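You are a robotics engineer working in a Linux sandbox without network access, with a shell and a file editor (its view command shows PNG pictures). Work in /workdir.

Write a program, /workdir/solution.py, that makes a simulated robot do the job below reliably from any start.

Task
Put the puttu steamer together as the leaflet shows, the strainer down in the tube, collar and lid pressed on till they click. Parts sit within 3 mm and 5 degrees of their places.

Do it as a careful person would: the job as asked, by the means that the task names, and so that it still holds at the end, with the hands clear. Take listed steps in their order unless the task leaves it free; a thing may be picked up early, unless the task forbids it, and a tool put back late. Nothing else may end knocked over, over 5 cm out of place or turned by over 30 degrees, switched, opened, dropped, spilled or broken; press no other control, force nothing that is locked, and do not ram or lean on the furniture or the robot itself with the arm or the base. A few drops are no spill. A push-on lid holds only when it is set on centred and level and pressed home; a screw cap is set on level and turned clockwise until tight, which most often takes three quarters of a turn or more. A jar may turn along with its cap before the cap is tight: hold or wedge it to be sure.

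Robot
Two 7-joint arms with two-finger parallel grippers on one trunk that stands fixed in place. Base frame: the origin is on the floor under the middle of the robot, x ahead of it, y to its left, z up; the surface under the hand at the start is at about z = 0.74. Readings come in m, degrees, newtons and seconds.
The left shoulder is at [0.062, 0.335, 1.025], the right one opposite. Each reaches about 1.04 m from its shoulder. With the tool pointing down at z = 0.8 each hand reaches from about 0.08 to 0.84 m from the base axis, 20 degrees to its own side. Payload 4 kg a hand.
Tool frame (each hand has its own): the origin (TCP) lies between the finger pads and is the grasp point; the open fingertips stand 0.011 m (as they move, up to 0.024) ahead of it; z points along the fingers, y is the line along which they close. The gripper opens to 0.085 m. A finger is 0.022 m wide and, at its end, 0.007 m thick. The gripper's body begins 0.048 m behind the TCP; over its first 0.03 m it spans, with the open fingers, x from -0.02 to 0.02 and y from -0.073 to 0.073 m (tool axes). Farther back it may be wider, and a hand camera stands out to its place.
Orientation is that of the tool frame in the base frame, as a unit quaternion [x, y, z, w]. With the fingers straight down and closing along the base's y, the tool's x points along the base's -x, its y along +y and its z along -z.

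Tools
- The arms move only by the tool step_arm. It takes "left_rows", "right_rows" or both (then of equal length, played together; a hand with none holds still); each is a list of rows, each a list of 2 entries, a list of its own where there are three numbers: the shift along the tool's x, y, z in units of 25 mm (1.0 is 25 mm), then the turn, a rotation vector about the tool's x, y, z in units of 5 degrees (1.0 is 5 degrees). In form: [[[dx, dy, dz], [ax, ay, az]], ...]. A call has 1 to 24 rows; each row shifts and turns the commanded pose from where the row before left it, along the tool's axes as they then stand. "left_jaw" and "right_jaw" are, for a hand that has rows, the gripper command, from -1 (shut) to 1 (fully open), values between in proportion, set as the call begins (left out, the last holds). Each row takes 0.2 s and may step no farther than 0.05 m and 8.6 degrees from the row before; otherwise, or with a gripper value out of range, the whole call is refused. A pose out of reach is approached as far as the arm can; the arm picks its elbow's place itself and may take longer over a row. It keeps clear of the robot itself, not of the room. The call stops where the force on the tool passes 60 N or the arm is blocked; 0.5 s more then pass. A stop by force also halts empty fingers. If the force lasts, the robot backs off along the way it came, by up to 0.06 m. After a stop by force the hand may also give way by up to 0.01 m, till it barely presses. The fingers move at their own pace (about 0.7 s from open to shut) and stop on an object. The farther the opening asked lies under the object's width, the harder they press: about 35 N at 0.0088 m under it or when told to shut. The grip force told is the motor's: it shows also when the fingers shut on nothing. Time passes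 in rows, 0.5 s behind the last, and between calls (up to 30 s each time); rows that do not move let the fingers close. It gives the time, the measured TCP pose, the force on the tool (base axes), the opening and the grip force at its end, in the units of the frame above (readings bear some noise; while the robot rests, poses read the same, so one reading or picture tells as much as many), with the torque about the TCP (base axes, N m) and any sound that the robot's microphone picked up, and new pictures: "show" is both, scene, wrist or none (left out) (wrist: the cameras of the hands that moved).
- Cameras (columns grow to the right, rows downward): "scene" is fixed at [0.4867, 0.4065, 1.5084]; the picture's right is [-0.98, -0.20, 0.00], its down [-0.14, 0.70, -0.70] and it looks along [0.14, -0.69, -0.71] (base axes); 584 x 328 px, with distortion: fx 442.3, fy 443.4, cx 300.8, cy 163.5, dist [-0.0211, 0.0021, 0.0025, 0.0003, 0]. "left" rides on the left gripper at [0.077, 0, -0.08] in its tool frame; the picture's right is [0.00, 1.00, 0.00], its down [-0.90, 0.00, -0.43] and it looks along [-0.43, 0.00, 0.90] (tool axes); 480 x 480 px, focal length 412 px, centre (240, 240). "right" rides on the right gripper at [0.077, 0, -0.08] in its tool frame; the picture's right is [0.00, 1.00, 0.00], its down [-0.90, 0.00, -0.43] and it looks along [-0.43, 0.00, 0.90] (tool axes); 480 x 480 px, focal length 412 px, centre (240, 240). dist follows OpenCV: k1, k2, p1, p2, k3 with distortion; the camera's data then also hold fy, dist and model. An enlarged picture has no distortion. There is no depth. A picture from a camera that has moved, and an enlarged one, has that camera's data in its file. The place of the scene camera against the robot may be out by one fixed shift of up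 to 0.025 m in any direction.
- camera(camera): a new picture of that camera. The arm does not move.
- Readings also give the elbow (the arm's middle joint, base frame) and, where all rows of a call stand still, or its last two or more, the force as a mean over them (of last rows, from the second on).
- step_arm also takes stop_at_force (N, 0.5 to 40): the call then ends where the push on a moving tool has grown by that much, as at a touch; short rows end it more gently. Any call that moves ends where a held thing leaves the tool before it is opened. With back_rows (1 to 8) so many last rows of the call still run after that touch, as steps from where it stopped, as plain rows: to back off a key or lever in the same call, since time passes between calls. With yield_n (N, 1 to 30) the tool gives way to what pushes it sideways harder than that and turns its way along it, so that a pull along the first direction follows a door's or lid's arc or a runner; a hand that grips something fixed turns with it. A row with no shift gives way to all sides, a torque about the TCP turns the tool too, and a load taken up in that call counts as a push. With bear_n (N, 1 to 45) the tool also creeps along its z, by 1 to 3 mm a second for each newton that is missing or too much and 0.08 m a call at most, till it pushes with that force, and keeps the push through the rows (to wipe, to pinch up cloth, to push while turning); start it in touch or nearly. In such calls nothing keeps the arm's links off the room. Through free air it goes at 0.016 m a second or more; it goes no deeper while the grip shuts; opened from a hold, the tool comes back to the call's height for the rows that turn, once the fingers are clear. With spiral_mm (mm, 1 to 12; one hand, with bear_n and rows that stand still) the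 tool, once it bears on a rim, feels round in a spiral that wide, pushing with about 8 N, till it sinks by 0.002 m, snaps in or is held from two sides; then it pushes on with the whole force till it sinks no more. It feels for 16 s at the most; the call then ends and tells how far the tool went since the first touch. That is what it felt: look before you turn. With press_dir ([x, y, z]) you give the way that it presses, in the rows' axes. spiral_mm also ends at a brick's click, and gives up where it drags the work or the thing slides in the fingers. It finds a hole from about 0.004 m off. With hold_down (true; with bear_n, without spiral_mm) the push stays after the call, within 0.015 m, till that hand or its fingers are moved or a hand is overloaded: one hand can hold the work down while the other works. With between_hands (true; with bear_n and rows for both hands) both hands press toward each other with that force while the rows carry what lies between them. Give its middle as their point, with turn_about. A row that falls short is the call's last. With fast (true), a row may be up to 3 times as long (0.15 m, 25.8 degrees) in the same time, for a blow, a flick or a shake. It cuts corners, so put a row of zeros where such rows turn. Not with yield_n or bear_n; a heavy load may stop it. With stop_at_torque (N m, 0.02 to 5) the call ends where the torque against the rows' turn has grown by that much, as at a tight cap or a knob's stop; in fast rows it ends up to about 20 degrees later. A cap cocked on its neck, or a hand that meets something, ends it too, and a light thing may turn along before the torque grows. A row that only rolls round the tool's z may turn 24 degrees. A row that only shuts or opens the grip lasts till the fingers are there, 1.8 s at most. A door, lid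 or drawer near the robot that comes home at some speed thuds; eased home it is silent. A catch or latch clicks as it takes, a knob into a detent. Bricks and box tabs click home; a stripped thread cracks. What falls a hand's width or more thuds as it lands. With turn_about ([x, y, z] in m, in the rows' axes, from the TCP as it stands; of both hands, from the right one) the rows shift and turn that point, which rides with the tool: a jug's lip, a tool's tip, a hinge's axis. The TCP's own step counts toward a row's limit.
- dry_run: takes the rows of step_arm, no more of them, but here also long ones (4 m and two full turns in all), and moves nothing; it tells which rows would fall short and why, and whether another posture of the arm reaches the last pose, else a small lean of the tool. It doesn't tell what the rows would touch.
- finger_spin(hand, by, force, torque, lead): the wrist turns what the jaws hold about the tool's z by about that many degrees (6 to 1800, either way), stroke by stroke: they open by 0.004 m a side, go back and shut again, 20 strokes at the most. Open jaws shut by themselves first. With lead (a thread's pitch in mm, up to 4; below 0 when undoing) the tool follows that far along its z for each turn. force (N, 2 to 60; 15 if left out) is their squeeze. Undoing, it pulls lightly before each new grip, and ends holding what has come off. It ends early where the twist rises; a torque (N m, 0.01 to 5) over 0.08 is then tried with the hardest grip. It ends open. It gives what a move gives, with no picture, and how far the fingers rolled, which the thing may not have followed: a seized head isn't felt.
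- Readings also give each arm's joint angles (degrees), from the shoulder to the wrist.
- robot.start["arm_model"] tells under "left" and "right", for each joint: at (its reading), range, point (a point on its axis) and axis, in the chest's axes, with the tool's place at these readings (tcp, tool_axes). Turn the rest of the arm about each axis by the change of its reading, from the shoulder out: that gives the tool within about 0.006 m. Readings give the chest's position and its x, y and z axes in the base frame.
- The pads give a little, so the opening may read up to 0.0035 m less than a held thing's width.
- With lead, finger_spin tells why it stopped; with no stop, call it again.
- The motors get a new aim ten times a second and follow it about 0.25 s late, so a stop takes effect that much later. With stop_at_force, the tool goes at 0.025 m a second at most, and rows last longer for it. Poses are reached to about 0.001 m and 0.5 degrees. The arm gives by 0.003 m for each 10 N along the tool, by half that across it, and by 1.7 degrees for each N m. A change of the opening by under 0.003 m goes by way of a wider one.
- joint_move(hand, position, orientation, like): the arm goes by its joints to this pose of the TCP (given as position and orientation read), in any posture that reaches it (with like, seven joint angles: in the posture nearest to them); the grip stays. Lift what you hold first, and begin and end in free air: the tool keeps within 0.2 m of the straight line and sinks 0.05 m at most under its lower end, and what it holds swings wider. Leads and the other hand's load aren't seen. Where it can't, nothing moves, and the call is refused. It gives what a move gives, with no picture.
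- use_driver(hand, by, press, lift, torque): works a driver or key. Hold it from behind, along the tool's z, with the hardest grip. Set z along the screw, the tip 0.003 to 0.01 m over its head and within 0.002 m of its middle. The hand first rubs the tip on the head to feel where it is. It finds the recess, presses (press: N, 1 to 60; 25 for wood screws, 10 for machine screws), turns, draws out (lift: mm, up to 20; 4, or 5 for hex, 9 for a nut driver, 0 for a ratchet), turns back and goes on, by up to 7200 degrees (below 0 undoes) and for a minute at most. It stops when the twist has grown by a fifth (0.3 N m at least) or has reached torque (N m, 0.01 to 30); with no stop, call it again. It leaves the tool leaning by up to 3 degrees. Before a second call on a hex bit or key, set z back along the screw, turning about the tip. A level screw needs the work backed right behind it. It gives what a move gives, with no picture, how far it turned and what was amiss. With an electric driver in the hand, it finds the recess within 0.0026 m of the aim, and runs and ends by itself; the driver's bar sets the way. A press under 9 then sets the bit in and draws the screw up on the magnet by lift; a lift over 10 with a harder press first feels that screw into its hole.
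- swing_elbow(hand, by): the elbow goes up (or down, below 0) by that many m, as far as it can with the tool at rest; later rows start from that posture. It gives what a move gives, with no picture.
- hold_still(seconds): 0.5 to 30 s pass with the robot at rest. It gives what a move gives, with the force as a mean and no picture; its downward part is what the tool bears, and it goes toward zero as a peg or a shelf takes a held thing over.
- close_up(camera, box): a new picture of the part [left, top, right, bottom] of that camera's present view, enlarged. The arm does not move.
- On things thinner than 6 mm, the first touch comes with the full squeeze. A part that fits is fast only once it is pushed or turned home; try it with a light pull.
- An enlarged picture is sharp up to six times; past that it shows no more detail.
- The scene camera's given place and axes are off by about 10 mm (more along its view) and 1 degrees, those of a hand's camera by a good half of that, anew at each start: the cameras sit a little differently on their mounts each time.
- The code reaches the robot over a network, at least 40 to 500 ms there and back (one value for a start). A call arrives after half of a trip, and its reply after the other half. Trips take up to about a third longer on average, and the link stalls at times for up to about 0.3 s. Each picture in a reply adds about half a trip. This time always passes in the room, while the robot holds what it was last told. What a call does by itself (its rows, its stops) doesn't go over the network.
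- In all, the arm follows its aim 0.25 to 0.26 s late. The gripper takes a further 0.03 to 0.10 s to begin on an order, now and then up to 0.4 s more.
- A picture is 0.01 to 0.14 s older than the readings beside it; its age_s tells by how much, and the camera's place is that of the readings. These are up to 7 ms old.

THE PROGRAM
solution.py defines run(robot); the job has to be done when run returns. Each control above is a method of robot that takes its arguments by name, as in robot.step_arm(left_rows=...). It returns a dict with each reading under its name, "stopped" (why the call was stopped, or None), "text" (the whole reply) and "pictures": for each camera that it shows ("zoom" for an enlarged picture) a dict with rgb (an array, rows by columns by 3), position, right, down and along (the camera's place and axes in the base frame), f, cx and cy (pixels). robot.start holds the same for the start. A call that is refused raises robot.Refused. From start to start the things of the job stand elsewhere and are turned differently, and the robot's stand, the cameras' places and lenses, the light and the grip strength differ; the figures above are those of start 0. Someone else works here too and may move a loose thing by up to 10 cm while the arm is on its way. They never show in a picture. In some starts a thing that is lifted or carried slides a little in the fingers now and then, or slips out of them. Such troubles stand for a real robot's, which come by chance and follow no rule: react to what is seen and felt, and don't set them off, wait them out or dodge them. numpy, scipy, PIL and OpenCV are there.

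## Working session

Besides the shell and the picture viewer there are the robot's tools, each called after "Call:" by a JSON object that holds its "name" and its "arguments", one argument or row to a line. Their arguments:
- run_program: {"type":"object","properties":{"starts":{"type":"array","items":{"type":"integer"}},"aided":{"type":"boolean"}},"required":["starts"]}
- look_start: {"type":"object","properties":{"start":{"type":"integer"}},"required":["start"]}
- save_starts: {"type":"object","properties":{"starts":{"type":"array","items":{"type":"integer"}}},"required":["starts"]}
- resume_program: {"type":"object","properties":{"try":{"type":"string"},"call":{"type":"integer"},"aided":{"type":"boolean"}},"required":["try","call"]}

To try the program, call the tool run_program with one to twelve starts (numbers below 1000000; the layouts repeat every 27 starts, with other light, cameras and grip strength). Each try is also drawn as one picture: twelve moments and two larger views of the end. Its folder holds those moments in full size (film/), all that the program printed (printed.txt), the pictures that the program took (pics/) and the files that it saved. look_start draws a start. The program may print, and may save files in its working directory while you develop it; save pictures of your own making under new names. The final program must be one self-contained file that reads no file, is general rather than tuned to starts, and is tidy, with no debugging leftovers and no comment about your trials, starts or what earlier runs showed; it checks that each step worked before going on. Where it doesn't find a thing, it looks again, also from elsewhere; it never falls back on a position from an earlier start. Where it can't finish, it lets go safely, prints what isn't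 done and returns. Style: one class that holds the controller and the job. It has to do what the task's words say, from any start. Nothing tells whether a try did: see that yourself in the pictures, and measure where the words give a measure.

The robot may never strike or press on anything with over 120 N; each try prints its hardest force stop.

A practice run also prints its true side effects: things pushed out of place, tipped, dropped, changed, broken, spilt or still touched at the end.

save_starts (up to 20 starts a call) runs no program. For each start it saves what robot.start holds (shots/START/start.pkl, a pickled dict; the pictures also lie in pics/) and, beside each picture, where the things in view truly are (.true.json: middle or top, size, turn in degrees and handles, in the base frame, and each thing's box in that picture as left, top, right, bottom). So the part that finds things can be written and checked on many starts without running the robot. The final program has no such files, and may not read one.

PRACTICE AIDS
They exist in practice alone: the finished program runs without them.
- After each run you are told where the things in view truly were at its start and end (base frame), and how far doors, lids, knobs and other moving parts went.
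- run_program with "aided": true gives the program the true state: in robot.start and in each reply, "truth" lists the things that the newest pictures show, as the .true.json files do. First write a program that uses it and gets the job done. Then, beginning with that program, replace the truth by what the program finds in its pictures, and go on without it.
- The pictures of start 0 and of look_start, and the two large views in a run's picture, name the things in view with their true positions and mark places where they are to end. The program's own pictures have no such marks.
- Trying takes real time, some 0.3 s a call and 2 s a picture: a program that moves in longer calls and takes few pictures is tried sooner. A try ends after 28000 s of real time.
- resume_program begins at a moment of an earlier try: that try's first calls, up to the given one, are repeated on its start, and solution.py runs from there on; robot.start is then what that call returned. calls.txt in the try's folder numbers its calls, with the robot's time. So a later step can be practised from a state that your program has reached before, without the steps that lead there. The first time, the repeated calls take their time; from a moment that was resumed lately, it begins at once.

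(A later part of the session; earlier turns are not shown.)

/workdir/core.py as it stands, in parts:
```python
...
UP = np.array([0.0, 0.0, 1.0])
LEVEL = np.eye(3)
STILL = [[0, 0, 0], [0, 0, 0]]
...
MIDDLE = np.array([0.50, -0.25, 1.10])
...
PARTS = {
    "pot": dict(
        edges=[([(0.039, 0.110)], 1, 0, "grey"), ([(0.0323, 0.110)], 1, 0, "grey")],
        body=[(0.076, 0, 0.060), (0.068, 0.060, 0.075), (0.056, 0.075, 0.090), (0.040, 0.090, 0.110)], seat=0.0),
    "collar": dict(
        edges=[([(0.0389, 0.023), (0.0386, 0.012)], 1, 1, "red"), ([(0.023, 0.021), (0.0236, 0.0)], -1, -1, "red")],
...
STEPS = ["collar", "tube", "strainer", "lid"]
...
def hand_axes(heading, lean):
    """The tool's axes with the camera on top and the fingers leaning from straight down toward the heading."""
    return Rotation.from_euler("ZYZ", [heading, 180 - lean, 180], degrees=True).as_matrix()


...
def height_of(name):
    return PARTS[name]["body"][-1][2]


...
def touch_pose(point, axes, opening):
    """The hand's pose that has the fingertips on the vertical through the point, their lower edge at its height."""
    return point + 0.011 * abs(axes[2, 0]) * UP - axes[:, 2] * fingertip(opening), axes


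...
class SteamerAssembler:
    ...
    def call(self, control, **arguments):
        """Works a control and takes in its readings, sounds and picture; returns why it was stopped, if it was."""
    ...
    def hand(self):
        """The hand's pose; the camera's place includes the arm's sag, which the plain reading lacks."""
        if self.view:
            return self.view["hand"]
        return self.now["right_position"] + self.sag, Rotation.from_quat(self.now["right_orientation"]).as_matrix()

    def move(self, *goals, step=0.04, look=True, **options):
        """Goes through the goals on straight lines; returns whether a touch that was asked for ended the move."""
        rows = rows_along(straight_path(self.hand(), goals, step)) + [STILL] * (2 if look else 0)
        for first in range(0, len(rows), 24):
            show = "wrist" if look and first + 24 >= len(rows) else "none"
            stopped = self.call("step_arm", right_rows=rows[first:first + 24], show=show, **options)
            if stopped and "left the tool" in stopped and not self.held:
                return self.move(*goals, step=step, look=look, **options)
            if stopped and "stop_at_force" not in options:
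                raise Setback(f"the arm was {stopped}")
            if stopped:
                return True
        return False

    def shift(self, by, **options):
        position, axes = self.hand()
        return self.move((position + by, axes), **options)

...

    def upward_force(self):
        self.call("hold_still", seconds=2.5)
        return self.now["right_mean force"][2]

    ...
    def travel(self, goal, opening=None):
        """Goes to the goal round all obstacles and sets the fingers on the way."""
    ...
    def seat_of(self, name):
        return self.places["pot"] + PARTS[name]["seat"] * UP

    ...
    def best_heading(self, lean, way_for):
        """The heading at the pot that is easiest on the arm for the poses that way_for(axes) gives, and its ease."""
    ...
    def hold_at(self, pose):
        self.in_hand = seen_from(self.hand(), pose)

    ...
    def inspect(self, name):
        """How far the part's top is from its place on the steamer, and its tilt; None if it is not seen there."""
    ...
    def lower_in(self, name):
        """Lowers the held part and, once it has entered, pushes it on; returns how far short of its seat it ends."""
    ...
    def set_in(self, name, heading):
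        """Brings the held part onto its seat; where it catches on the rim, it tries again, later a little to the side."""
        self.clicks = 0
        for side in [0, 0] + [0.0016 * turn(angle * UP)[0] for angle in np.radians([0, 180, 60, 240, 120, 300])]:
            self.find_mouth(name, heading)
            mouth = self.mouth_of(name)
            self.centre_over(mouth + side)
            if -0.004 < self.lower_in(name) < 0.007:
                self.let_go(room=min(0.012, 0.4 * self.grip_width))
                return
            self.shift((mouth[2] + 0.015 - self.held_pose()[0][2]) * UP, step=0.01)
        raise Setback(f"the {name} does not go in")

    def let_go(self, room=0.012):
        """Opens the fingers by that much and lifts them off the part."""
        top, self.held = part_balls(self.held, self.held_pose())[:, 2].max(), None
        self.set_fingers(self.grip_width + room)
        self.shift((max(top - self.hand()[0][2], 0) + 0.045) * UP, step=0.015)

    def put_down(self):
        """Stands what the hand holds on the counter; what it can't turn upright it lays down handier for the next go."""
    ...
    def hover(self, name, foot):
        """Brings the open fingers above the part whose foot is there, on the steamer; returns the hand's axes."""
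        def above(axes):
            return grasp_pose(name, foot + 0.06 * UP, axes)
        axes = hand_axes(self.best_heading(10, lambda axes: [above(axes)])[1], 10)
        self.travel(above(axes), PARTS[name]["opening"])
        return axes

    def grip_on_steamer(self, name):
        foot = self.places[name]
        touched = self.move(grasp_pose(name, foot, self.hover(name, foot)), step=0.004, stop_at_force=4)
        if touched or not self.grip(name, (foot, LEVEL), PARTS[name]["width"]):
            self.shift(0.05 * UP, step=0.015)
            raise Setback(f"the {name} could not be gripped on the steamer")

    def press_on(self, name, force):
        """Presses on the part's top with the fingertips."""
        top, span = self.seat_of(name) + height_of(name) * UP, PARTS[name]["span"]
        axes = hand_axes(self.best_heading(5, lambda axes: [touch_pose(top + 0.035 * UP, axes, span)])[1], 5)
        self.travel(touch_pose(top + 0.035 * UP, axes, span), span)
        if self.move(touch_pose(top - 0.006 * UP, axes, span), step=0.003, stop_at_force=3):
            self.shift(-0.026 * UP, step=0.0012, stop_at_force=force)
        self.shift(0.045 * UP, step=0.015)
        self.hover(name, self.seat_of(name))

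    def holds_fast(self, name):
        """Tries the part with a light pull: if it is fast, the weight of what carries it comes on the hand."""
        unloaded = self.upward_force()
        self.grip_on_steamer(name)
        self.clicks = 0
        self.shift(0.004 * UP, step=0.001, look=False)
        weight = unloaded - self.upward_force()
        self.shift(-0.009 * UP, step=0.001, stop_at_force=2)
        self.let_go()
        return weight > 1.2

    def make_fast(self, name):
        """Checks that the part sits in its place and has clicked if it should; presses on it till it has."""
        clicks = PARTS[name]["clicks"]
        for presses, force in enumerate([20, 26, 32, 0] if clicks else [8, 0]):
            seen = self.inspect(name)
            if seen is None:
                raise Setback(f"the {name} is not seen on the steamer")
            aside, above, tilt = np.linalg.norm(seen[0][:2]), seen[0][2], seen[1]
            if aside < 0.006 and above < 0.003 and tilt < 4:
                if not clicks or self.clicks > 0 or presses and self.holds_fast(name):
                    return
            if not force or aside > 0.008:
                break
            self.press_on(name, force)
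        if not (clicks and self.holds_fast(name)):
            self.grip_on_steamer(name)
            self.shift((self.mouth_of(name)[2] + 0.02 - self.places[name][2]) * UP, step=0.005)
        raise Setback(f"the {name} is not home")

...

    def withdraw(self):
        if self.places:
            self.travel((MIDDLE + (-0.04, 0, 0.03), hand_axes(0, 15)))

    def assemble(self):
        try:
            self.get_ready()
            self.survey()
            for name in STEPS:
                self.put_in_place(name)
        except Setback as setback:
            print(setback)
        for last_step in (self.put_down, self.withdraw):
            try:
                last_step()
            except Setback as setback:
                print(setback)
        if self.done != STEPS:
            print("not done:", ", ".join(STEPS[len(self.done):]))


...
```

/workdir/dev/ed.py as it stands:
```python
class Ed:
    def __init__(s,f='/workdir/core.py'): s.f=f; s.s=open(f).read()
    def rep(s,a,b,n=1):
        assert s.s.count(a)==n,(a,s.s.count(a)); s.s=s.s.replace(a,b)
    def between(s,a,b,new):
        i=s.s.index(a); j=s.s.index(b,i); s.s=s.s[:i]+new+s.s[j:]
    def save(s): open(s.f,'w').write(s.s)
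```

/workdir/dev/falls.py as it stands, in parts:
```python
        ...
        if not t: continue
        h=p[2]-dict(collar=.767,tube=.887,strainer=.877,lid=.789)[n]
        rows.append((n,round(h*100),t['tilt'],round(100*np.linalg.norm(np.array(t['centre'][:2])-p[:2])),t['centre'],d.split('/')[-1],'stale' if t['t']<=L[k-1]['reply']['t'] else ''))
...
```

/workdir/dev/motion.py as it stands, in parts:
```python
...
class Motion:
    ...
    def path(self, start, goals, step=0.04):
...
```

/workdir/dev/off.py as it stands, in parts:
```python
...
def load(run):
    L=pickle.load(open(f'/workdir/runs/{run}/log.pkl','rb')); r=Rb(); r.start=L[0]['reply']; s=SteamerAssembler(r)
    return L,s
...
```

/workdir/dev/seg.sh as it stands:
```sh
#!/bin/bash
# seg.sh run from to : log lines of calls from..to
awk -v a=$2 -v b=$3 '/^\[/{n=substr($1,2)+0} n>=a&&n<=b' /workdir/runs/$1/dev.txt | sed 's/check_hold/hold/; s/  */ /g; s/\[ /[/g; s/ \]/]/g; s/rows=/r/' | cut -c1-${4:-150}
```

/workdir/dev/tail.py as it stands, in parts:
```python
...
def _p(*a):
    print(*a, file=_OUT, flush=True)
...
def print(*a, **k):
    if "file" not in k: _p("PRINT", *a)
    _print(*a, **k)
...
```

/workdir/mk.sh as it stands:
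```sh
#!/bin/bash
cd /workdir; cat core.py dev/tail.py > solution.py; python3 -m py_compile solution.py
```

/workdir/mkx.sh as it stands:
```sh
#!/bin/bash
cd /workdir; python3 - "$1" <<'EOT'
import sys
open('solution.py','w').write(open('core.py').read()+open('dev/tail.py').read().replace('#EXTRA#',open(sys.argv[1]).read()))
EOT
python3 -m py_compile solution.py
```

```bash
cd /workdir; cat > dev/exp7.py <<'E'
_w0 = SteamerAssembler.withdraw
def _w(s):
    if s.done == STEPS:
        name = "lid"
        _p("PHASE press")
        top, span = s.seat_of(name) + height_of(name) * UP, 0
        axes = hand_axes(s.best_heading(5, lambda axes: [touch_pose(top + 0.035 * UP, axes, span)])[1], 5)
        s.travel(touch_pose(top + 0.035 * UP, axes, span), span)
        for force in (3, 3, 10, 20):
            s.move(touch_pose(top - 0.012 * UP, axes, span), step=0.003, stop_at_force=force, look=False)
            for _ in range(3): s.call("hold_still", seconds=1.0)
            s.shift(0.01 * UP, look=False)
            s.call("hold_still", seconds=1.0)
        _p("PHASE bear")
        s.move(touch_pose(top + 0.002 * UP, axes, span), step=0.003, look=False)
        for force in (2, 4, 8, 14):
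            s.call("step_arm", right_rows=[STILL] * 12, bear_n=force)
        s.shift(0.045 * UP, step=0.015)
        _p("PHASE lift")
        u = s.upward_force()
        s.grip_on_steamer("lid")
        s.shift(0.05 * UP, step=0.005)
        _p("WEIGHT", u - s.upward_force())
        s.held = "tube"; s.hold_at((s.seat_of("tube") + 0.05 * UP, LEVEL))
        for n in ("lid", "strainer", "tube"): s.places.pop(n)
        s.done = ["collar"]
        s.put_down()
        s.places["tube"] = s.places["tube"] + 0.03 * UP
        _p("PHASE collar")
        s.done = []
        s.hover("collar", s.seat_of("collar"))
        s.inspect("collar")
        s.holds_fast("collar")
        s.done = STEPS
    _w0(s)
SteamerAssembler.withdraw = _w
E
./mkx.sh dev/exp7.py
```

```text
(no output)
```

Call:
{"name": "run_program", "arguments": {
  "starts": [37,30,33],
  "aided": true
}}

```text
start 37: the program ran to its end; ended at 319 s after 112 calls; force stops 0; side effects: none; picture: runs/023_start37/film.png
truly, at the start (base frame, m): round-bellied steamer pot middle [0.625, -0.197, 0.795], turned -92.0 degrees; steamer tube middle [0.66, -0.037, 0.817], turned 129.0 degrees; long-stemmed strainer middle [0.335, -0.125, 0.801], turned -20.0 degrees; red rubber collar middle [0.516, -0.393, 0.752], turned 132.0 degrees; black-knobbed steamer lid middle [0.432, -0.259, 0.759], turned 20.0 degrees; brass ball stem middle [0.574, 0.068, 0.779], turned 90.0 degrees; flat brass ring middle [0.554, 0.158, 0.747], turned -90.0 degrees; cotton wick middle [0.699, 0.076, 0.761], turned -129.0 degrees; cotton wick middle [0.699, 0.124, 0.761], turned -176.0 degrees; tall vase stem middle [0.594, 0.248, 0.785], turned 90.0 degrees; cotton wick middle [0.749, 0.076, 0.761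], turned 59.0 degrees; cotton wick middle [0.699, 0.172, 0.761], turned 137.0 degrees; cotton wick middle [0.749, 0.124, 0.761], turned 12.0 degrees; steel wick tray middle [0.724, 0.148, 0.744], turned -90.0 degrees; cotton wick middle [0.699, 0.22, 0.761], turned 90.0 degrees; cotton wick middle [0.749, 0.172, 0.761], turned -35.0 degrees
truly, at the end (base frame, m): round-bellied steamer pot middle [0.624, -0.196, 0.795], turned -92.0 degrees; steamer tube middle [0.397, -0.349, 0.817], turned 129.0 degrees; red rubber collar middle [0.585, -0.176, 0.85], turned 147.0 degrees; black-knobbed steamer lid middle [0.397, -0.349, 0.902], turned 17.0 degrees; tall vase stem middle [0.594, 0.248, 0.785], turned 90.0 degrees; brass lamp foot middle [0.654, 0.373, 0.778], turned 90.0 degrees; flat brass ring middle [0.554, 0.158, 0.747], turned -90.0 degrees; cotton wick middle [0.699, 0.22, 0.761], turned 90.0 degrees; cotton wick middle [0.699, 0.172, 0.761], turned 137.0 degrees; brass ball stem middle [0.574, 0.068, 0.779], turned 90.0 degrees; cotton wick middle [0.749, 0.22, 0.761], turned -82.0 degrees

start 30: the program ran to its end; ended at 340 s after 118 calls; force stops 0; side effects: none; picture: runs/023_start30/film.png
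truly, at the start (base frame, m): round-bellied steamer pot middle [0.683, -0.287, 0.795], turned -87.0 degrees; steamer tube middle [0.763, -0.128, 0.817], turned -113.0 degrees; long-stemmed strainer middle [0.5, -0.18, 0.801], turned 60.0 degrees; red rubber collar middle [0.458, -0.392, 0.752], turned -7.0 degrees; black-knobbed steamer lid middle [0.612, -0.443, 0.759], turned 174.0 degrees; brass ball stem middle [0.624, -0.032, 0.779], turned 90.0 degrees; flat brass ring middle [0.604, 0.058, 0.747], turned -90.0 degrees; tall vase stem middle [0.644, 0.148, 0.785], turned 90.0 degrees; pointed brass finial middle [0.579, 0.243, 0.772], turned 90.0 degrees; cotton wick middle [0.749, -0.024, 0.761], turned -129.0 degrees
truly, at the end (base frame, m): round-bellied steamer pot middle [0.683, -0.287, 0.795], turned -87.0 degrees; steamer tube middle [0.403, -0.447, 0.817], turned -114.0 degrees; long-stemmed strainer middle [0.402, -0.447, 0.823], turned 60.0 degrees; red rubber collar middle [0.643, -0.271, 0.85], turned -8.0 degrees; black-knobbed steamer lid middle [0.403, -0.447, 0.901], turned 175.0 degrees; pointed brass finial middle [0.579, 0.243, 0.772], turned 90.0 degrees; tall vase stem middle [0.644, 0.148, 0.785], turned 90.0 degrees

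start 33: the program ran to its end; ended at 369 s after 131 calls; force stops 0; side effects: none; picture: runs/023_start33/film.png
truly, at the start (base frame, m): round-bellied steamer pot middle [0.635, -0.254, 0.795], turned -90.0 degrees; steamer tube middle [0.407, -0.35, 0.817], turned -149.0 degrees; long-stemmed strainer middle [0.711, -0.115, 0.801], turned -164.0 degrees; red rubber collar middle [0.533, -0.443, 0.752], turned 135.0 degrees; black-knobbed steamer lid middle [0.688, -0.44, 0.759], turned 132.0 degrees; brass ball stem middle [0.574, 0.018, 0.779], turned 90.0 degrees; flat brass ring middle [0.554, 0.108, 0.747], turned -90.0 degrees; cotton wick middle [0.699, 0.026, 0.761], turned -129.0 degrees; tall vase stem middle [0.594, 0.198, 0.785], turned 90.0 degrees; cotton wick middle [0.699, 0.074, 0.761], turned -176.0 degrees; cotton wick middle [0.749, 0.026, 0.761], turned 59.0 degrees; cotton wick middle [0.699, 0.122, 0.761], turned 137.0 degrees
truly, at the end (base frame, m): round-bellied steamer pot middle [0.635, -0.253, 0.795], turned -90.0 degrees; steamer tube middle [0.403, -0.396, 0.817], turned -146.0 degrees; long-stemmed strainer middle [0.402, -0.397, 0.823], turned -164.0 degrees; red rubber collar middle [0.595, -0.235, 0.85], turned 142.0 degrees; black-knobbed steamer lid middle [0.403, -0.396, 0.901], turned 132.0 degrees; tall vase stem middle [0.594, 0.198, 0.785], turned 90.0 degrees; flat brass ring middle [0.554, 0.108, 0.747], turned -90.0 degrees
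the collar slipped out of the fingers
```

```bash
cd /workdir; for s in 37 30 33; do echo == $s; grep -E "heard|PHASE|WEIGHT|upward|holds_fast|PRINT" runs/023_start$s/dev.txt | sed 's/  */ /g' | cut -c1-150; done; awk '/PHASE press/,/PHASE lift/' runs/023_start37/dev.txt | sed 's/  */ /g' | cut -c1-200
```

```text
== 37
[22] t=95.5 rows=11 saf=3 p=[ 584. -177. 866.3] F=[-0.2 1.1 -1.5] w=77.4 STOP touch 8 heard: snap
[57] t=192.9 rows=11 saf=3 p=[ 584.7 -177. 1035.6] F=[ 0.4 -0.7 -0.6] w=22.8 STOP touch 8 heard: pop
[58] t=196.2 rows=24 saf=14 p=[ 585.1 -177.2 1034.5] F=[-1.3 -0.6 1.3] w=22.8 STOP touch 11 heard: snap, snap
PHASE press
[62] t=206.1 rows=16 saf=3 p=[ 583.6 -176.9 1048.7] F=[-0.8 0.3 1.4] w=0.0 STOP touch 15 heard: pop
[63] t=207.8 hold_still seconds=1.0 p=[ 583.7 -177. 1048.9] F=[-0.1 -0.2 -0.5] w=0.0 heard: snap
[80] t=236.0 rows=7 saf=20 p=[ 582.3 -177.1 1048.4] F=[-1.3 0. 14.4] w=0.0 heard: pop
[81] t=237.8 hold_still seconds=1.0 p=[ 582.3 -177.2 1048.6] F=[-0.6 1.5 16.2] w=0.0 heard: snap
[84] t=242.2 rows=1 p=[ 581.7 -176.2 1048.5] F=[ 1. -0.9 2.5] w=0.0 heard: pop
[85] t=244.0 hold_still seconds=1.0 p=[ 581.7 -176.3 1048.7] F=[ 0.3 -0.5 2. ] w=0.0 heard: snap
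PHASE bear
[90] t=257.8 rows=12 bear_n=14 p=[ 583.7 -177.8 1048.5] F=[-2.3 0.6 13.4] w=0.0 heard: pop
[91] t=259.5 rows=5 p=[ 584.1 -178.9 1083.8] F=[-0.9 -0.2 -0.5] w=0.0 heard: snap
PHASE lift
 upward_force 0.03 
 upward_force -2.06 
WEIGHT 2.09
[98] t=281.9 rows=14 p=[ 398. -348.8 969.2] F=[-0.5 0.2 -0.5] w=22.8 heard: pop
PHASE collar
 upward_force 0.05 
[107] t=306.5 rows=5 p=[ 585.6 -176.4 869.6] F=[ 0. -0.6 -0.8] w=77.7 heard: pop
 upward_force -0.43 
[109] t=311.7 rows=12 saf=2 p=[ 585.2 -176.3 866. ] F=[ 2. 0.1 -1.3] w=77.7 STOP touch 6 heard: snap
 holds_fast collar False 
== 30
[26] t=103.3 rows=24 saf=14 p=[ 642.3 -270.7 867.1] F=[-0.5 0.3 -0.8] w=77.0 STOP touch 17 heard: snap
[64] t=212.7 rows=24 saf=14 p=[ 639.5 -270.9 1034.6] F=[-0.5 -0.4 0. ] w=22.6 STOP touch 11 heard: snap
PHASE press
[74] t=233.1 rows=8 saf=3 p=[ 640. -271.2 1048.7] F=[-0.6 -1.2 1.3] w=0.1 STOP touch 6 heard: pop
[75] t=234.8 hold_still seconds=1.0 p=[ 640. -271. 1048.9] F=[-0.4 0.3 -0.2] w=0.1 heard: snap
[86] t=254.5 rows=8 saf=20 p=[ 639.8 -271.6 1048.6] F=[-2. -0.4 15.9] w=0.1 heard: pop
[87] t=256.3 hold_still seconds=1.0 p=[ 639.9 -271.6 1048.8] F=[-1.8 0.1 16.4] w=0.1 heard: snap
[90] t=260.9 rows=1 p=[ 639.8 -271.4 1048.7] F=[-0.5 -0.1 2.6] w=0.1 heard: pop
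[91] t=262.7 hold_still seconds=1.0 p=[ 639.8 -271.3 1048.9] F=[-0.7 -0.5 3.2] w=0.1 heard: snap
PHASE bear
PHASE lift
 upward_force 0.05 
 upward_force -2.08 
WEIGHT 2.13
PHASE collar
 upward_force 0.0 
[113] t=326.9 rows=5 p=[ 642.4 -271.2 869.9] F=[-0.7 0.4 0.2] w=76.7 heard: pop
 upward_force -0.27 
[115] t=332.1 rows=12 saf=2 p=[ 642.3 -270.5 867. ] F=[ 0.2 -0.4 0.3] w=76.7 STOP touch 6 heard: snap
 holds_fast collar False 
== 33
PRINT the collar slipped out of the fingers
[40] t=149.9 rows=11 saf=3 p=[ 595.5 -234.9 867.3] F=[ 1.2 -0.1 -0.3] w=77.9 STOP touch 8 heard: snap
[77] t=250.4 rows=24 saf=14 p=[ 592.7 -235. 1035.8] F=[ 0.5 -0.7 2.6] w=22.8 STOP touch 11 heard: snap
PHASE press
[81] t=259.9 rows=16 saf=3 p=[ 591.3 -235.5 1048.6] F=[0. 0.2 0.8] w=0.0 STOP touch 15 heard: pop
[82] t=261.5 hold_still seconds=1.0 p=[ 591.3 -235.7 1048.8] F=[0.8 1.1 1.6] w=0.0 heard: snap
[99] t=288.4 rows=7 saf=20 p=[ 590.7 -235.7 1048.4] F=[-2.7 0.5 15.7] w=0.0 heard: pop
[100] t=290.0 hold_still seconds=1.0 p=[ 590.8 -235.7 1048.4] F=[-1.4 -0.1 15.5] w=0.0 heard: snap
[103] t=294.2 rows=1 p=[ 590.7 -235.2 1048.7] F=[-0.3 1. 0.1] w=0.0 heard: snap
PHASE bear
[110] t=310.8 rows=5 p=[ 591.9 -235.6 1084.6] F=[-0.4 -0.7 0.5] w=0.0 heard: pop
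PHASE lift
 upward_force -0.11 
[114] t=322.0 rows=3 jaw=-1.0 p=[ 590.5 -236. 1035.5] F=[ 0.7 -0.2 1.5] w=22.3 heard: snap
 upward_force -2.32 
WEIGHT 2.21
PHASE collar
 upward_force -0.07 
[126] t=357.0 rows=5 p=[ 594.3 -235.1 869.3] F=[ 0.2 -0.7 -0.9] w=77.9 heard: pop
 upward_force -0.5 
[128] t=361.9 rows=12 saf=2 p=[ 594.1 -235.2 866. ] F=[ 1.1 -0.7 -1.9] w=77.9 STOP touch 5 heard: snap
 holds_fast collar False 
PHASE press
 route [ 583 -177 1084] [ 582 -177 1084] [ 582 -178 1084] [ 582 -178 1084] 
[61] t=202.2 rows=6 jaw=-1.0 p=[ 583.2 -177.6 1085.2] F=[-0.1 0. 0. ] w=0.0 
 travel q=[ 41. 34. 50. 62. -27. 89. 18.] elbow y -0.1783 
[62] t=206.1 rows=16 saf=3 p=[ 583.6 -176.9 1048.7] F=[-0.8 0.3 1.4] w=0.0 STOP touch 15 heard: pop
[63] t=207.8 hold_still seconds=1.0 p=[ 583.7 -177. 1048.9] F=[-0.1 -0.2 -0.5] w=0.0 heard: snap
[64] t=209.5 hold_still seconds=1.0 p=[ 583.7 -177. 1048.9] F=[-0.5 0.2 -0.2] w=0.0 
[65] t=211.3 hold_still seconds=1.0 p=[ 583.7 -177. 1048.9] F=[ 0.4 0. -0.3] w=0.0 
[66] t=212.2 rows=1 p=[ 582.8 -177.5 1059.2] F=[-0.1 0.2 0.1] w=0.0 
[67] t=214.0 hold_still seconds=1.0 p=[ 582.9 -177.4 1059.2] F=[ 0. -0.1 0.2] w=0.0 
[68] t=215.8 rows=7 saf=3 p=[ 582.2 -177. 1048.5] F=[0. 0.6 0.5] w=0.0 STOP touch 5 
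[69] t=217.5 hold_still seconds=1.0 p=[ 582.3 -177.2 1048.5] F=[ 0. -0.4 -0.1] w=0.0 
[70] t=219.3 hold_still seconds=1.0 p=[ 582.3 -177.2 1048.5] F=[0.1 0.8 0.2] w=0.0 
[71] t=221.0 hold_still seconds=1.0 p=[ 582.3 -177.2 1048.5] F=[-0.5 -0.3 1.5] w=0.0 
[72] t=222.0 rows=1 p=[ 581.8 -177.5 1059.3] F=[ 0.6 -0.1 -0.3] w=0.0 
[73] t=223.7 hold_still seconds=1.0 p=[ 581.9 -177.3 1059.3] F=[-0.3 -0.4 -0.6] w=0.0 
[74] t=225.9 rows=7 saf=10 p=[ 582.9 -177.4 1048.9] F=[-0.3 -0.5 1.1] w=0.0 STOP touch 7 
[75] t=227.7 hold_still seconds=1.0 p=[ 582.9 -177.4 1048.9] F=[ 0.9 -0.2 0.7] w=0.0 
[76] t=229.4 hold_still seconds=1.0 p=[ 582.9 -177.4 1048.9] F=[0. 0.3 0.9] w=0.0 
[77] t=231.2 hold_still seconds=1.0 p=[ 582.9 -177.4 1048.9] F=[-0.2 0.4 0.2] w=0.0 
[78] t=232.1 rows=1 p=[ 582.7 -177.5 1058.8] F=[-0.3 -0.4 -0.1] w=0.0 
[79] t=233.9 hold_still seconds=1.0 p=[ 582.7 -177.4 1058.5] F=[-0.3 -0.5 -0.2] w=0.0 
[80] t=236.0 rows=7 saf=20 p=[ 582.3 -177.1 1048.4] F=[-1.3 0. 14.4] w=0.0 heard: pop
[81] t=237.8 hold_still seconds=1.0 p=[ 582.3 -177.2 1048.6] F=[-0.6 1.5 16.2] w=0.0 heard: snap
[82] t=239.5 hold_still seconds=1.0 p=[ 582.3 -177.2 1048.6] F=[-0.9 0.8 15.6] w=0.0 
[83] t=241.2 hold_still seconds=1.0 p=[ 582.3 -177.2 1048.6] F=[-1.1 0.3 14.6] w=0.0 
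[84] t=242.2 rows=1 p=[ 581.7 -176.2 1048.5] F=[ 1. -0.9 2.5] w=0.0 heard: pop
[85] t=244.0 hold_still seconds=1.0 p=[ 581.7 -176.3 1048.7] F=[ 0.3 -0.5 2. ] w=0.0 heard: snap
PHASE bear
[86] t=245.2 rows=2 p=[ 583.2 -177.6 1051.7] F=[-1.1 0.5 1. ] w=0.0 
[87] t=248.3 rows=12 bear_n=2 p=[ 583. -177.7 1048.7] F=[ 0.5 -0.3 0.4] w=0.0 
[88] t=251.4 rows=12 bear_n=4 p=[ 583. -177.7 1048.7] F=[ 0.5 -0.9 3.7] w=0.0 
[89] t=254.6 rows=12 bear_n=8 p=[ 583.1 -177.8 1048.7] F=[-0.7 0. 8.2] w=0.0 
[90] t=257.8 rows=12 bear_n=14 p=[ 583.7 -177.8 1048.5] F=[-2.3 0.6 13.4] w=0.0 heard: pop
[91] t=259.5 rows=5 p=[ 584.1 -178.9 1083.8] F=[-0.9 -0.2 -0.5] w=0.0 heard: snap
PHASE lift
```

```bash
cd /workdir; dev/seg.sh 023_start37 95 110 170; echo; dev/seg.sh 023_start33 98 118 170; python3 - <<'E'
import pickle
for s,rg in ((37,range(55,102)),(33,range(76,118))):
    L=pickle.load(open(f'runs/023_start{s}/log.pkl','rb'))
    last=None
    for i in rg:
        T=L[i]['truth']; c=[(n,T[n]['centre'][2],T[n]['tilt'],T[n]['foot_top_z']) for n in ('collar','tube','lid')]
        if c!=last: print(s,i,c)
        last=c
E
```

```text
[95] t=271.4 r3 jaw=-1.0 p=[581.6 -176.4 1035.3] F=[0.4 0.2 0.7] w=22.8 
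[96] t=274.8 r13 p=[580.8 -176.1 1085.] F=[0.5 -0.2 -1.3] w=22.8 
[97] t=278.2 hold_still seconds=2.5 p=[580.8 -176. 1085.] F=[-0.8 -0.3 -1.8] w=22.8 
 upward_force -2.06 
WEIGHT 2.09
 plan_landing [396.6 -349.4 928.9] heading 0 lean 10 tilt 0 
 route [580 -176 1083] [488 -263 1083] [397 -349 1083] [397 -349 969] 
[98] t=281.9 r14 p=[398. -348.8 969.2] F=[-0.5 0.2 -0.5] w=22.8 heard: pop
 travel q=[57. 3. 65. 122. -6. 47. 11.] elbow y -0.313 
[99] t=285.1 r17 saf=2 p=[396.6 -348.6 944.3] F=[-0.4 0.8 -0.4] w=22.8 STOP touch 11
[100] t=287.0 r3 jaw=0.24 p=[396.2 -349.1 944.6] F=[-0.8 0.3 0.4] w=53.3 
[101] t=288.9 r6 p=[396.3 -350.1 989.7] F=[0.4 0.2 -1.] w=53.3 
PHASE collar
 route [396 -351 988] [489 -264 988] [583 -177 988] [583 -177 925] 
[102] t=292.9 r13 jaw=1.0 p=[582.2 -175.6 926.2] F=[-0.2 -0.1 -0.1] w=85.3 
 travel q=[44. 36. 46. 89. -32. 57. 26.] elbow y -0.1587 
 inspect collar d=[0.6 0.2 -1.] tilt 1.6 foot [584.9 -177.2 836.4] tilt 0.0 | err [-1.1 -1.2 -1.6] tt 0 clicks 0 m [98 94] sh [100 100] 
[103] t=296.6 hold_still seconds=2.5 p=[582.2 -175.7 926.3] F=[-0.2 0. -0.2] w=85.3 
 upward_force 0.05 
 route [582 -176 924] [583 -177 924] [584 -177 924] [584 -177 924] 
[104] t=298.6 r6 jaw=1.0 p=[585.4 -176.6 925.6] F=[-0.5 0.1 0.1] w=85.3 
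 travel q=[44. 37. 46. 89. -33. 58. 26.] elbow y -0.1614 
[105] t=303.0 r17 saf=4 p=[585.8 -176.4 865.4] F=[0.1 0.4 -0.9] w=85.3 
[106] t=304.7 r3 jaw=-1.0 p=[585.8 -176.6 865.9] F=[-0.5 -0.6 2.6] w=77.7 
[107] t=306.5 r5 p=[585.6 -176.4 869.6] F=[0. -0.6 -0.8] w=77.7 heard: pop
[108] t=309.7 hold_still seconds=2.5 p=[585.5 -176.3 868.8] F=[-0.2 -0.4 0.] w=77.7 
 upward_force -0.43 
[109] t=311.7 r12 saf=2 p=[585.2 -176.3 866.] F=[2. 0.1 -1.3] w=77.7 STOP touch 6 heard: snap
[110] t=313.4 r3 jaw=1.0 p=[584.9 -176.5 866.5] F=[0.4 0.2 -0.4] w=84.9 

[98] t=286.3 hold_still seconds=1.0 p=[591. -235.8 1058.] F=[-0.1 -0.5 0.] w=0.0 
[99] t=288.4 r7 saf=20 p=[590.7 -235.7 1048.4] F=[-2.7 0.5 15.7] w=0.0 heard: pop
[100] t=290.0 hold_still seconds=1.0 p=[590.8 -235.7 1048.4] F=[-1.4 -0.1 15.5] w=0.0 heard: snap
[101] t=291.7 hold_still seconds=1.0 p=[590.9 -235.7 1048.4] F=[-1.9 -0.2 14.8] w=0.0 
[102] t=293.3 hold_still seconds=1.0 p=[591. -235.7 1048.5] F=[-2.2 -0.1 15.4] w=0.0 
[103] t=294.2 r1 p=[590.7 -235.2 1048.7] F=[-0.3 1. 0.1] w=0.0 heard: snap
[104] t=295.8 hold_still seconds=1.0 p=[590.9 -235.6 1048.8] F=[0.6 0.1 0.4] w=0.0 
PHASE bear
[105] t=296.9 r2 p=[591. -236.4 1052.] F=[-0.5 0. 0.4] w=0.0 
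[106] t=300.0 r12 bear_n=2 p=[590.6 -235.9 1048.8] F=[0.8 -1. 3.] w=0.0 
[107] t=303.0 r12 bear_n=4 p=[590.9 -235.4 1048.7] F=[0.4 -0.9 3.6] w=0.0 
[108] t=306.1 r12 bear_n=8 p=[591. -235.5 1048.7] F=[-0.4 0.1 8.1] w=0.0 
[109] t=309.1 r12 bear_n=14 p=[591.4 -235.4 1048.4] F=[-1.5 -0.5 13.2] w=0.0 
[110] t=310.8 r5 p=[591.9 -235.6 1084.6] F=[-0.4 -0.7 0.5] w=0.0 heard: pop
PHASE lift
[111] t=314.1 hold_still seconds=2.5 p=[591.9 -235.5 1084.5] F=[-0.3 0.4 0.4] w=0.0 
 upward_force -0.11 
 route [592 -236 1093] [591 -236 1093] [590 -236 1093] [590 -236 1093] 
[112] t=316.0 r6 jaw=0.18 p=[589.9 -235.8 1094.5] F=[0.1 0.1 -0.4] w=49.8 
 travel q=[36. 28. 46. 69. -22. 82. 16.] elbow y -0.221 
[113] t=320.2 r17 saf=4 p=[590.4 -236.1 1035.1] F=[-0.7 0.1 -0.4] w=49.8 
[114] t=322.0 r3 jaw=-1.0 p=[590.5 -236. 1035.5] F=[0.7 -0.2 1.5] w=22.3 heard: snap
[115] t=325.3 r13 p=[590.2 -236.2 1085.8] F=[0.2 0.9 -2.1] w=22.3 
[116] t=328.6 hold_still seconds=2.5 p=[590.2 -236.1 1085.5] F=[0.1 -0.5 -2.4] w=22.3 
 upward_force -2.32 
WEIGHT 2.21
 plan_landing [396.8 -397.3 929.8] heading 0 lean 10 tilt 0 
 route [590 -236 1084] [493 -317 1084] [397 -397 1084] [397 -397 970] 
[117] t=332.2 r14 p=[397.3 -397. 970.8] F=[0.2 -0.5 -1.9] w=22.3 
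 travel q=[41. 4. 58. 121. -8. 48. 21.] elbow y -0.3146 
[118] t=336.1 r17 saf=2 p=[397.7 -396.7 931.7] F=[-0.6 0.1 -2.4] w=22.3 STOP touch 15
37 55 [('collar', 0.85, 0, [0.838, 0.862]), ('tube', 0.922, 0, [0.844, 0.999]), ('lid', 1.033, 2, [1.012, 1.054])]
37 56 [('collar', 0.85, 0, [0.838, 0.862]), ('tube', 0.922, 0, [0.844, 0.999]), ('lid', 1.023, 2, [1.002, 1.044])]
37 57 [('collar', 0.85, 0, [0.838, 0.862]), ('tube', 0.922, 0, [0.844, 0.999]), ('lid', 1.006, 1, [0.986, 1.027])]
37 58 [('collar', 0.85, 0, [0.838, 0.862]), ('tube', 0.922, 1, [0.844, 1.0]), ('lid', 1.005, 1, [0.985, 1.025])]
37 59 [('collar', 0.85, 0, [0.838, 0.862]), ('tube', 0.922, 0, [0.844, 0.999]), ('lid', 1.005, 0, [0.985, 1.024])]
37 62 [('collar', 0.85, 0, [0.838, 0.862]), ('tube', 0.921, 0, [0.844, 0.999]), ('lid', 1.005, 0, [0.985, 1.024])]
37 63 [('collar', 0.85, 0, [0.838, 0.862]), ('tube', 0.922, 0, [0.844, 0.999]), ('lid', 1.005, 0, [0.985, 1.024])]
37 80 [('collar', 0.85, 0, [0.838, 0.862]), ('tube', 0.921, 0, [0.844, 0.999]), ('lid', 1.005, 0, [0.985, 1.024])]
37 81 [('collar', 0.85, 0, [0.838, 0.862]), ('tube', 0.922, 0, [0.844, 0.999]), ('lid', 1.005, 0, [0.985, 1.024])]
37 85 [('collar', 0.85, 0, [0.838, 0.862]), ('tube', 0.922, 0, [0.844, 0.999]), ('lid', 1.005, 0, [0.985, 1.025])]
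37 86 [('collar', 0.85, 0, [0.838, 0.862]), ('tube', 0.922, 0, [0.844, 0.999]), ('lid', 1.005, 0, [0.985, 1.024])]
37 90 [('collar', 0.85, 0, [0.838, 0.862]), ('tube', 0.921, 0, [0.844, 0.999]), ('lid', 1.005, 0, [0.985, 1.024])]
37 91 [('collar', 0.85, 0, [0.838, 0.862]), ('tube', 0.922, 0, [0.844, 0.999]), ('lid', 1.005, 0, [0.985, 1.024])]
37 95 [('collar', 0.85, 0, [0.838, 0.862]), ('tube', 0.922, 0, [0.844, 1.0]), ('lid', 1.005, 0, [0.985, 1.025])]
37 96 [('collar', 0.85, 0, [0.838, 0.862]), ('tube', 0.972, 0, [0.894, 1.049]), ('lid', 1.055, 0, [1.035, 1.075])]
37 97 [('collar', 0.85, 0, [0.838, 0.862]), ('tube', 0.971, 0, [0.894, 1.049]), ('lid', 1.055, 0, [1.035, 1.074])]
37 98 [('collar', 0.85, 0, [0.838, 0.862]), ('tube', 0.817, 0, [0.74, 0.895]), ('lid', 0.939, 0, [0.919, 0.959])]
37 99 [('collar', 0.85, 0, [0.838, 0.862]), ('tube', 0.817, 0, [0.74, 0.895]), ('lid', 0.914, 2, [0.893, 0.935])]
37 100 [('collar', 0.85, 0, [0.838, 0.862]), ('tube', 0.817, 0, [0.74, 0.895]), ('lid', 0.902, 0, [0.882, 0.921])]
33 76 [('collar', 0.85, 0, [0.838, 0.862]), ('tube', 0.922, 0, [0.844, 0.999]), ('lid', 1.006, 1, [0.986, 1.026])]
33 77 [('collar', 0.85, 0, [0.838, 0.862]), ('tube', 0.922, 0, [0.844, 0.999]), ('lid', 1.005, 0, [0.985, 1.025])]
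33 78 [('collar', 0.85, 0, [0.838, 0.862]), ('tube', 0.922, 0, [0.844, 0.999]), ('lid', 1.005, 0, [0.985, 1.024])]
33 81 [('collar', 0.85, 0, [0.838, 0.862]), ('tube', 0.921, 0, [0.844, 0.999]), ('lid', 1.005, 0, [0.985, 1.024])]
33 82 [('collar', 0.85, 0, [0.838, 0.862]), ('tube', 0.922, 0, [0.844, 0.999]), ('lid', 1.005, 0, [0.985, 1.024])]
33 99 [('collar', 0.85, 0, [0.838, 0.862]), ('tube', 0.921, 0, [0.844, 0.999]), ('lid', 1.005, 0, [0.985, 1.024])]
33 103 [('collar', 0.85, 0, [0.838, 0.862]), ('tube', 0.922, 0, [0.844, 0.999]), ('lid', 1.005, 0, [0.985, 1.024])]
33 106 [('collar', 0.85, 0, [0.838, 0.862]), ('tube', 0.922, 0, [0.844, 0.999]), ('lid', 1.005, 0, [0.985, 1.025])]
33 107 [('collar', 0.85, 0, [0.838, 0.862]), ('tube', 0.922, 0, [0.844, 0.999]), ('lid', 1.005, 0, [0.985, 1.024])]
33 109 [('collar', 0.85, 0, [0.838, 0.862]), ('tube', 0.921, 0, [0.844, 0.999]), ('lid', 1.005, 0, [0.985, 1.024])]
33 114 [('collar', 0.85, 0, [0.838, 0.862]), ('tube', 0.922, 0, [0.844, 0.999]), ('lid', 1.005, 0, [0.985, 1.025])]
33 115 [('collar', 0.85, 0, [0.838, 0.862]), ('tube', 0.972, 0, [0.894, 1.049]), ('lid', 1.055, 0, [1.035, 1.075])]
33 116 [('collar', 0.85, 0, [0.838, 0.862]), ('tube', 0.972, 0, [0.894, 1.049]), ('lid', 1.055, 0, [1.035, 1.074])]
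33 117 [('collar', 0.85, 0, [0.838, 0.862]), ('tube', 0.857, 1, [0.779, 0.935]), ('lid', 0.94, 1, [0.92, 0.96])]
```

```bash
cd /workdir; cp core.py dev/core_023.py; python3 - <<'E'
import sys; sys.path.insert(0,'dev')
from ed import Ed
e=Ed()
e.rep('''    def upward_force(self):
''','''    def bear_down(self):
        """Keeps up a light push, under which a part that a jolt has popped loose clicks in again."""
        self.call("step_arm", right_rows=[STILL] * 12, bear_n=4, press_dir=(-self.hand()[1][2]).tolist())

    def upward_force(self):
''')
e.rep('''            if -0.004 < self.lower_in(name) < 0.007:
                self.let_go(''','''            if -0.004 < self.lower_in(name) < 0.007:
                if PARTS[name]["clicks"]:
                    self.bear_down()
                self.let_go(''')
e.rep('''            self.shift(-0.026 * UP, step=0.0012, stop_at_force=force)
''','''            self.shift(-0.026 * UP, step=0.0012, stop_at_force=force)
            self.bear_down()
''')
e.between('''    def holds_fast(self, name):''','''    def make_fast''','''    def holds_fast(self, name):
        """Tries the part with a light pull: if it is fast, what carries it comes along, or it clicks when it is set back."""
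        unloaded = self.upward_force()
        self.grip_on_steamer(name)
        self.shift(0.004 * UP, step=0.001, look=False)
        weight = unloaded - self.upward_force()
        self.clicks = 0
        self.shift(-0.009 * UP, step=0.001, stop_at_force=2)
        self.bear_down()
        self.let_go()
        return weight > 1.2 or self.clicks > 0

''')
e.between('''    def withdraw(self):''','''    def assemble''','''    def let_down(self):
        """Lowers what the hand still holds till it touches something, and lets go."""
        if self.held:
            self.shift((self.counter - self.hand()[0][2]) * UP, step=0.005, stop_at_force=2)
            self.let_go()

    def withdraw(self):
        if self.places:
            self.travel((MIDDLE + (-0.07, 0, 0.05), hand_axes(0, 40)))

''')
e.rep("(self.put_down, self.withdraw)","(self.put_down, self.let_down, self.withdraw)")
e.save()
E
./mk.sh; python3 dev/sum.py 020; python3 dev/sum.py 019 | cut -c1-300
```

```text
14 BAD |LID-30/20 20:!the arm has no free way |COL0/10 21:thud 21:loc-col-5.0 22:loc-col-3.2 28:thud 29:thud, thud |STR0/15 |TUB15/10 39:loc-tub-3.1 57:!the arm has no free way
15 BAD |LID0/10 20:thud |COL0/10 29:thud |STR0/10 |TUB0/10 62:!the arm has no free way
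16 BAD |LID0/10 15:thud |COL-60/10 17:loc-col-3.8 23:thud |STR0/10 |TUB0/10
17 BAD |LID0/10 20:thud |COL0/10 |STR0/10 |TUB0/10
19 BAD |LID0/10 20:thud |COL0/10 29:thud |STR0/10 |TUB0/10 59:!the arm has no free way
20 BAD |LID-15/10 20:thud |COL0/10 28:thud 29:thud, thud, thud |STR0/10 |TUB0/10 56:!the arm has no free way
1 OK  |COL-45/20 19:DROP 20:thud 22:!the collar slipped out of the fingers 23:unseen 34:comb(t0.0) |COL0/10 45:snap in-0.7 |TUB0/10 53:!the tube slipped out of the fingers 54:unseen 65:comb(t0.0) |TUB0/10 push in0.5 |STR0/10 83:DROP 86:!the strainer slipped out of the fingers 87:unseen 98:comb(t99.0
2 BAD |COL0/10 19:DROP 20:thud 22:!the collar slipped out of the fingers 23:unseen 34:comb(t0.0) |COL0/10 44:snap in-0.8 |TUB0/10 52:DROP 55:!the tube slipped out of the fingers 56:unseen 67:!the tube was not found 68:unseen 79:!the tube was not found 80:unseen 91:!the tube was not found 92:unseen 1
3 BAD |COL0/10 20:DROP 21:thud, thud 22:thud, thud 23:!the collar slipped out of the fingers 24:unseen 35:!the collar was not found 36:unseen 47:!the collar was not found 48:unseen 59:!the collar was not found 60:unseen 71:!the collar was not found 72:unseen 83:!the collar was not found 84:unseen 95
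4 OK  |COL0/10 20:!the arm has no free way land0/10t1 |COL0/10 33:snap in-0.5 |TUB0/15 41:DROP 44:!the tube slipped out of the fingers 45:unseen 56:comb(t0.0) |TUB0/10 59:loc-tub-None in-0.0 |STR0/10 75:!the arm has no free way land0/10t1 |STR0/10 in-1.4 |LID0/10 100:DROP 101:thud 103:!the lid slipp
```

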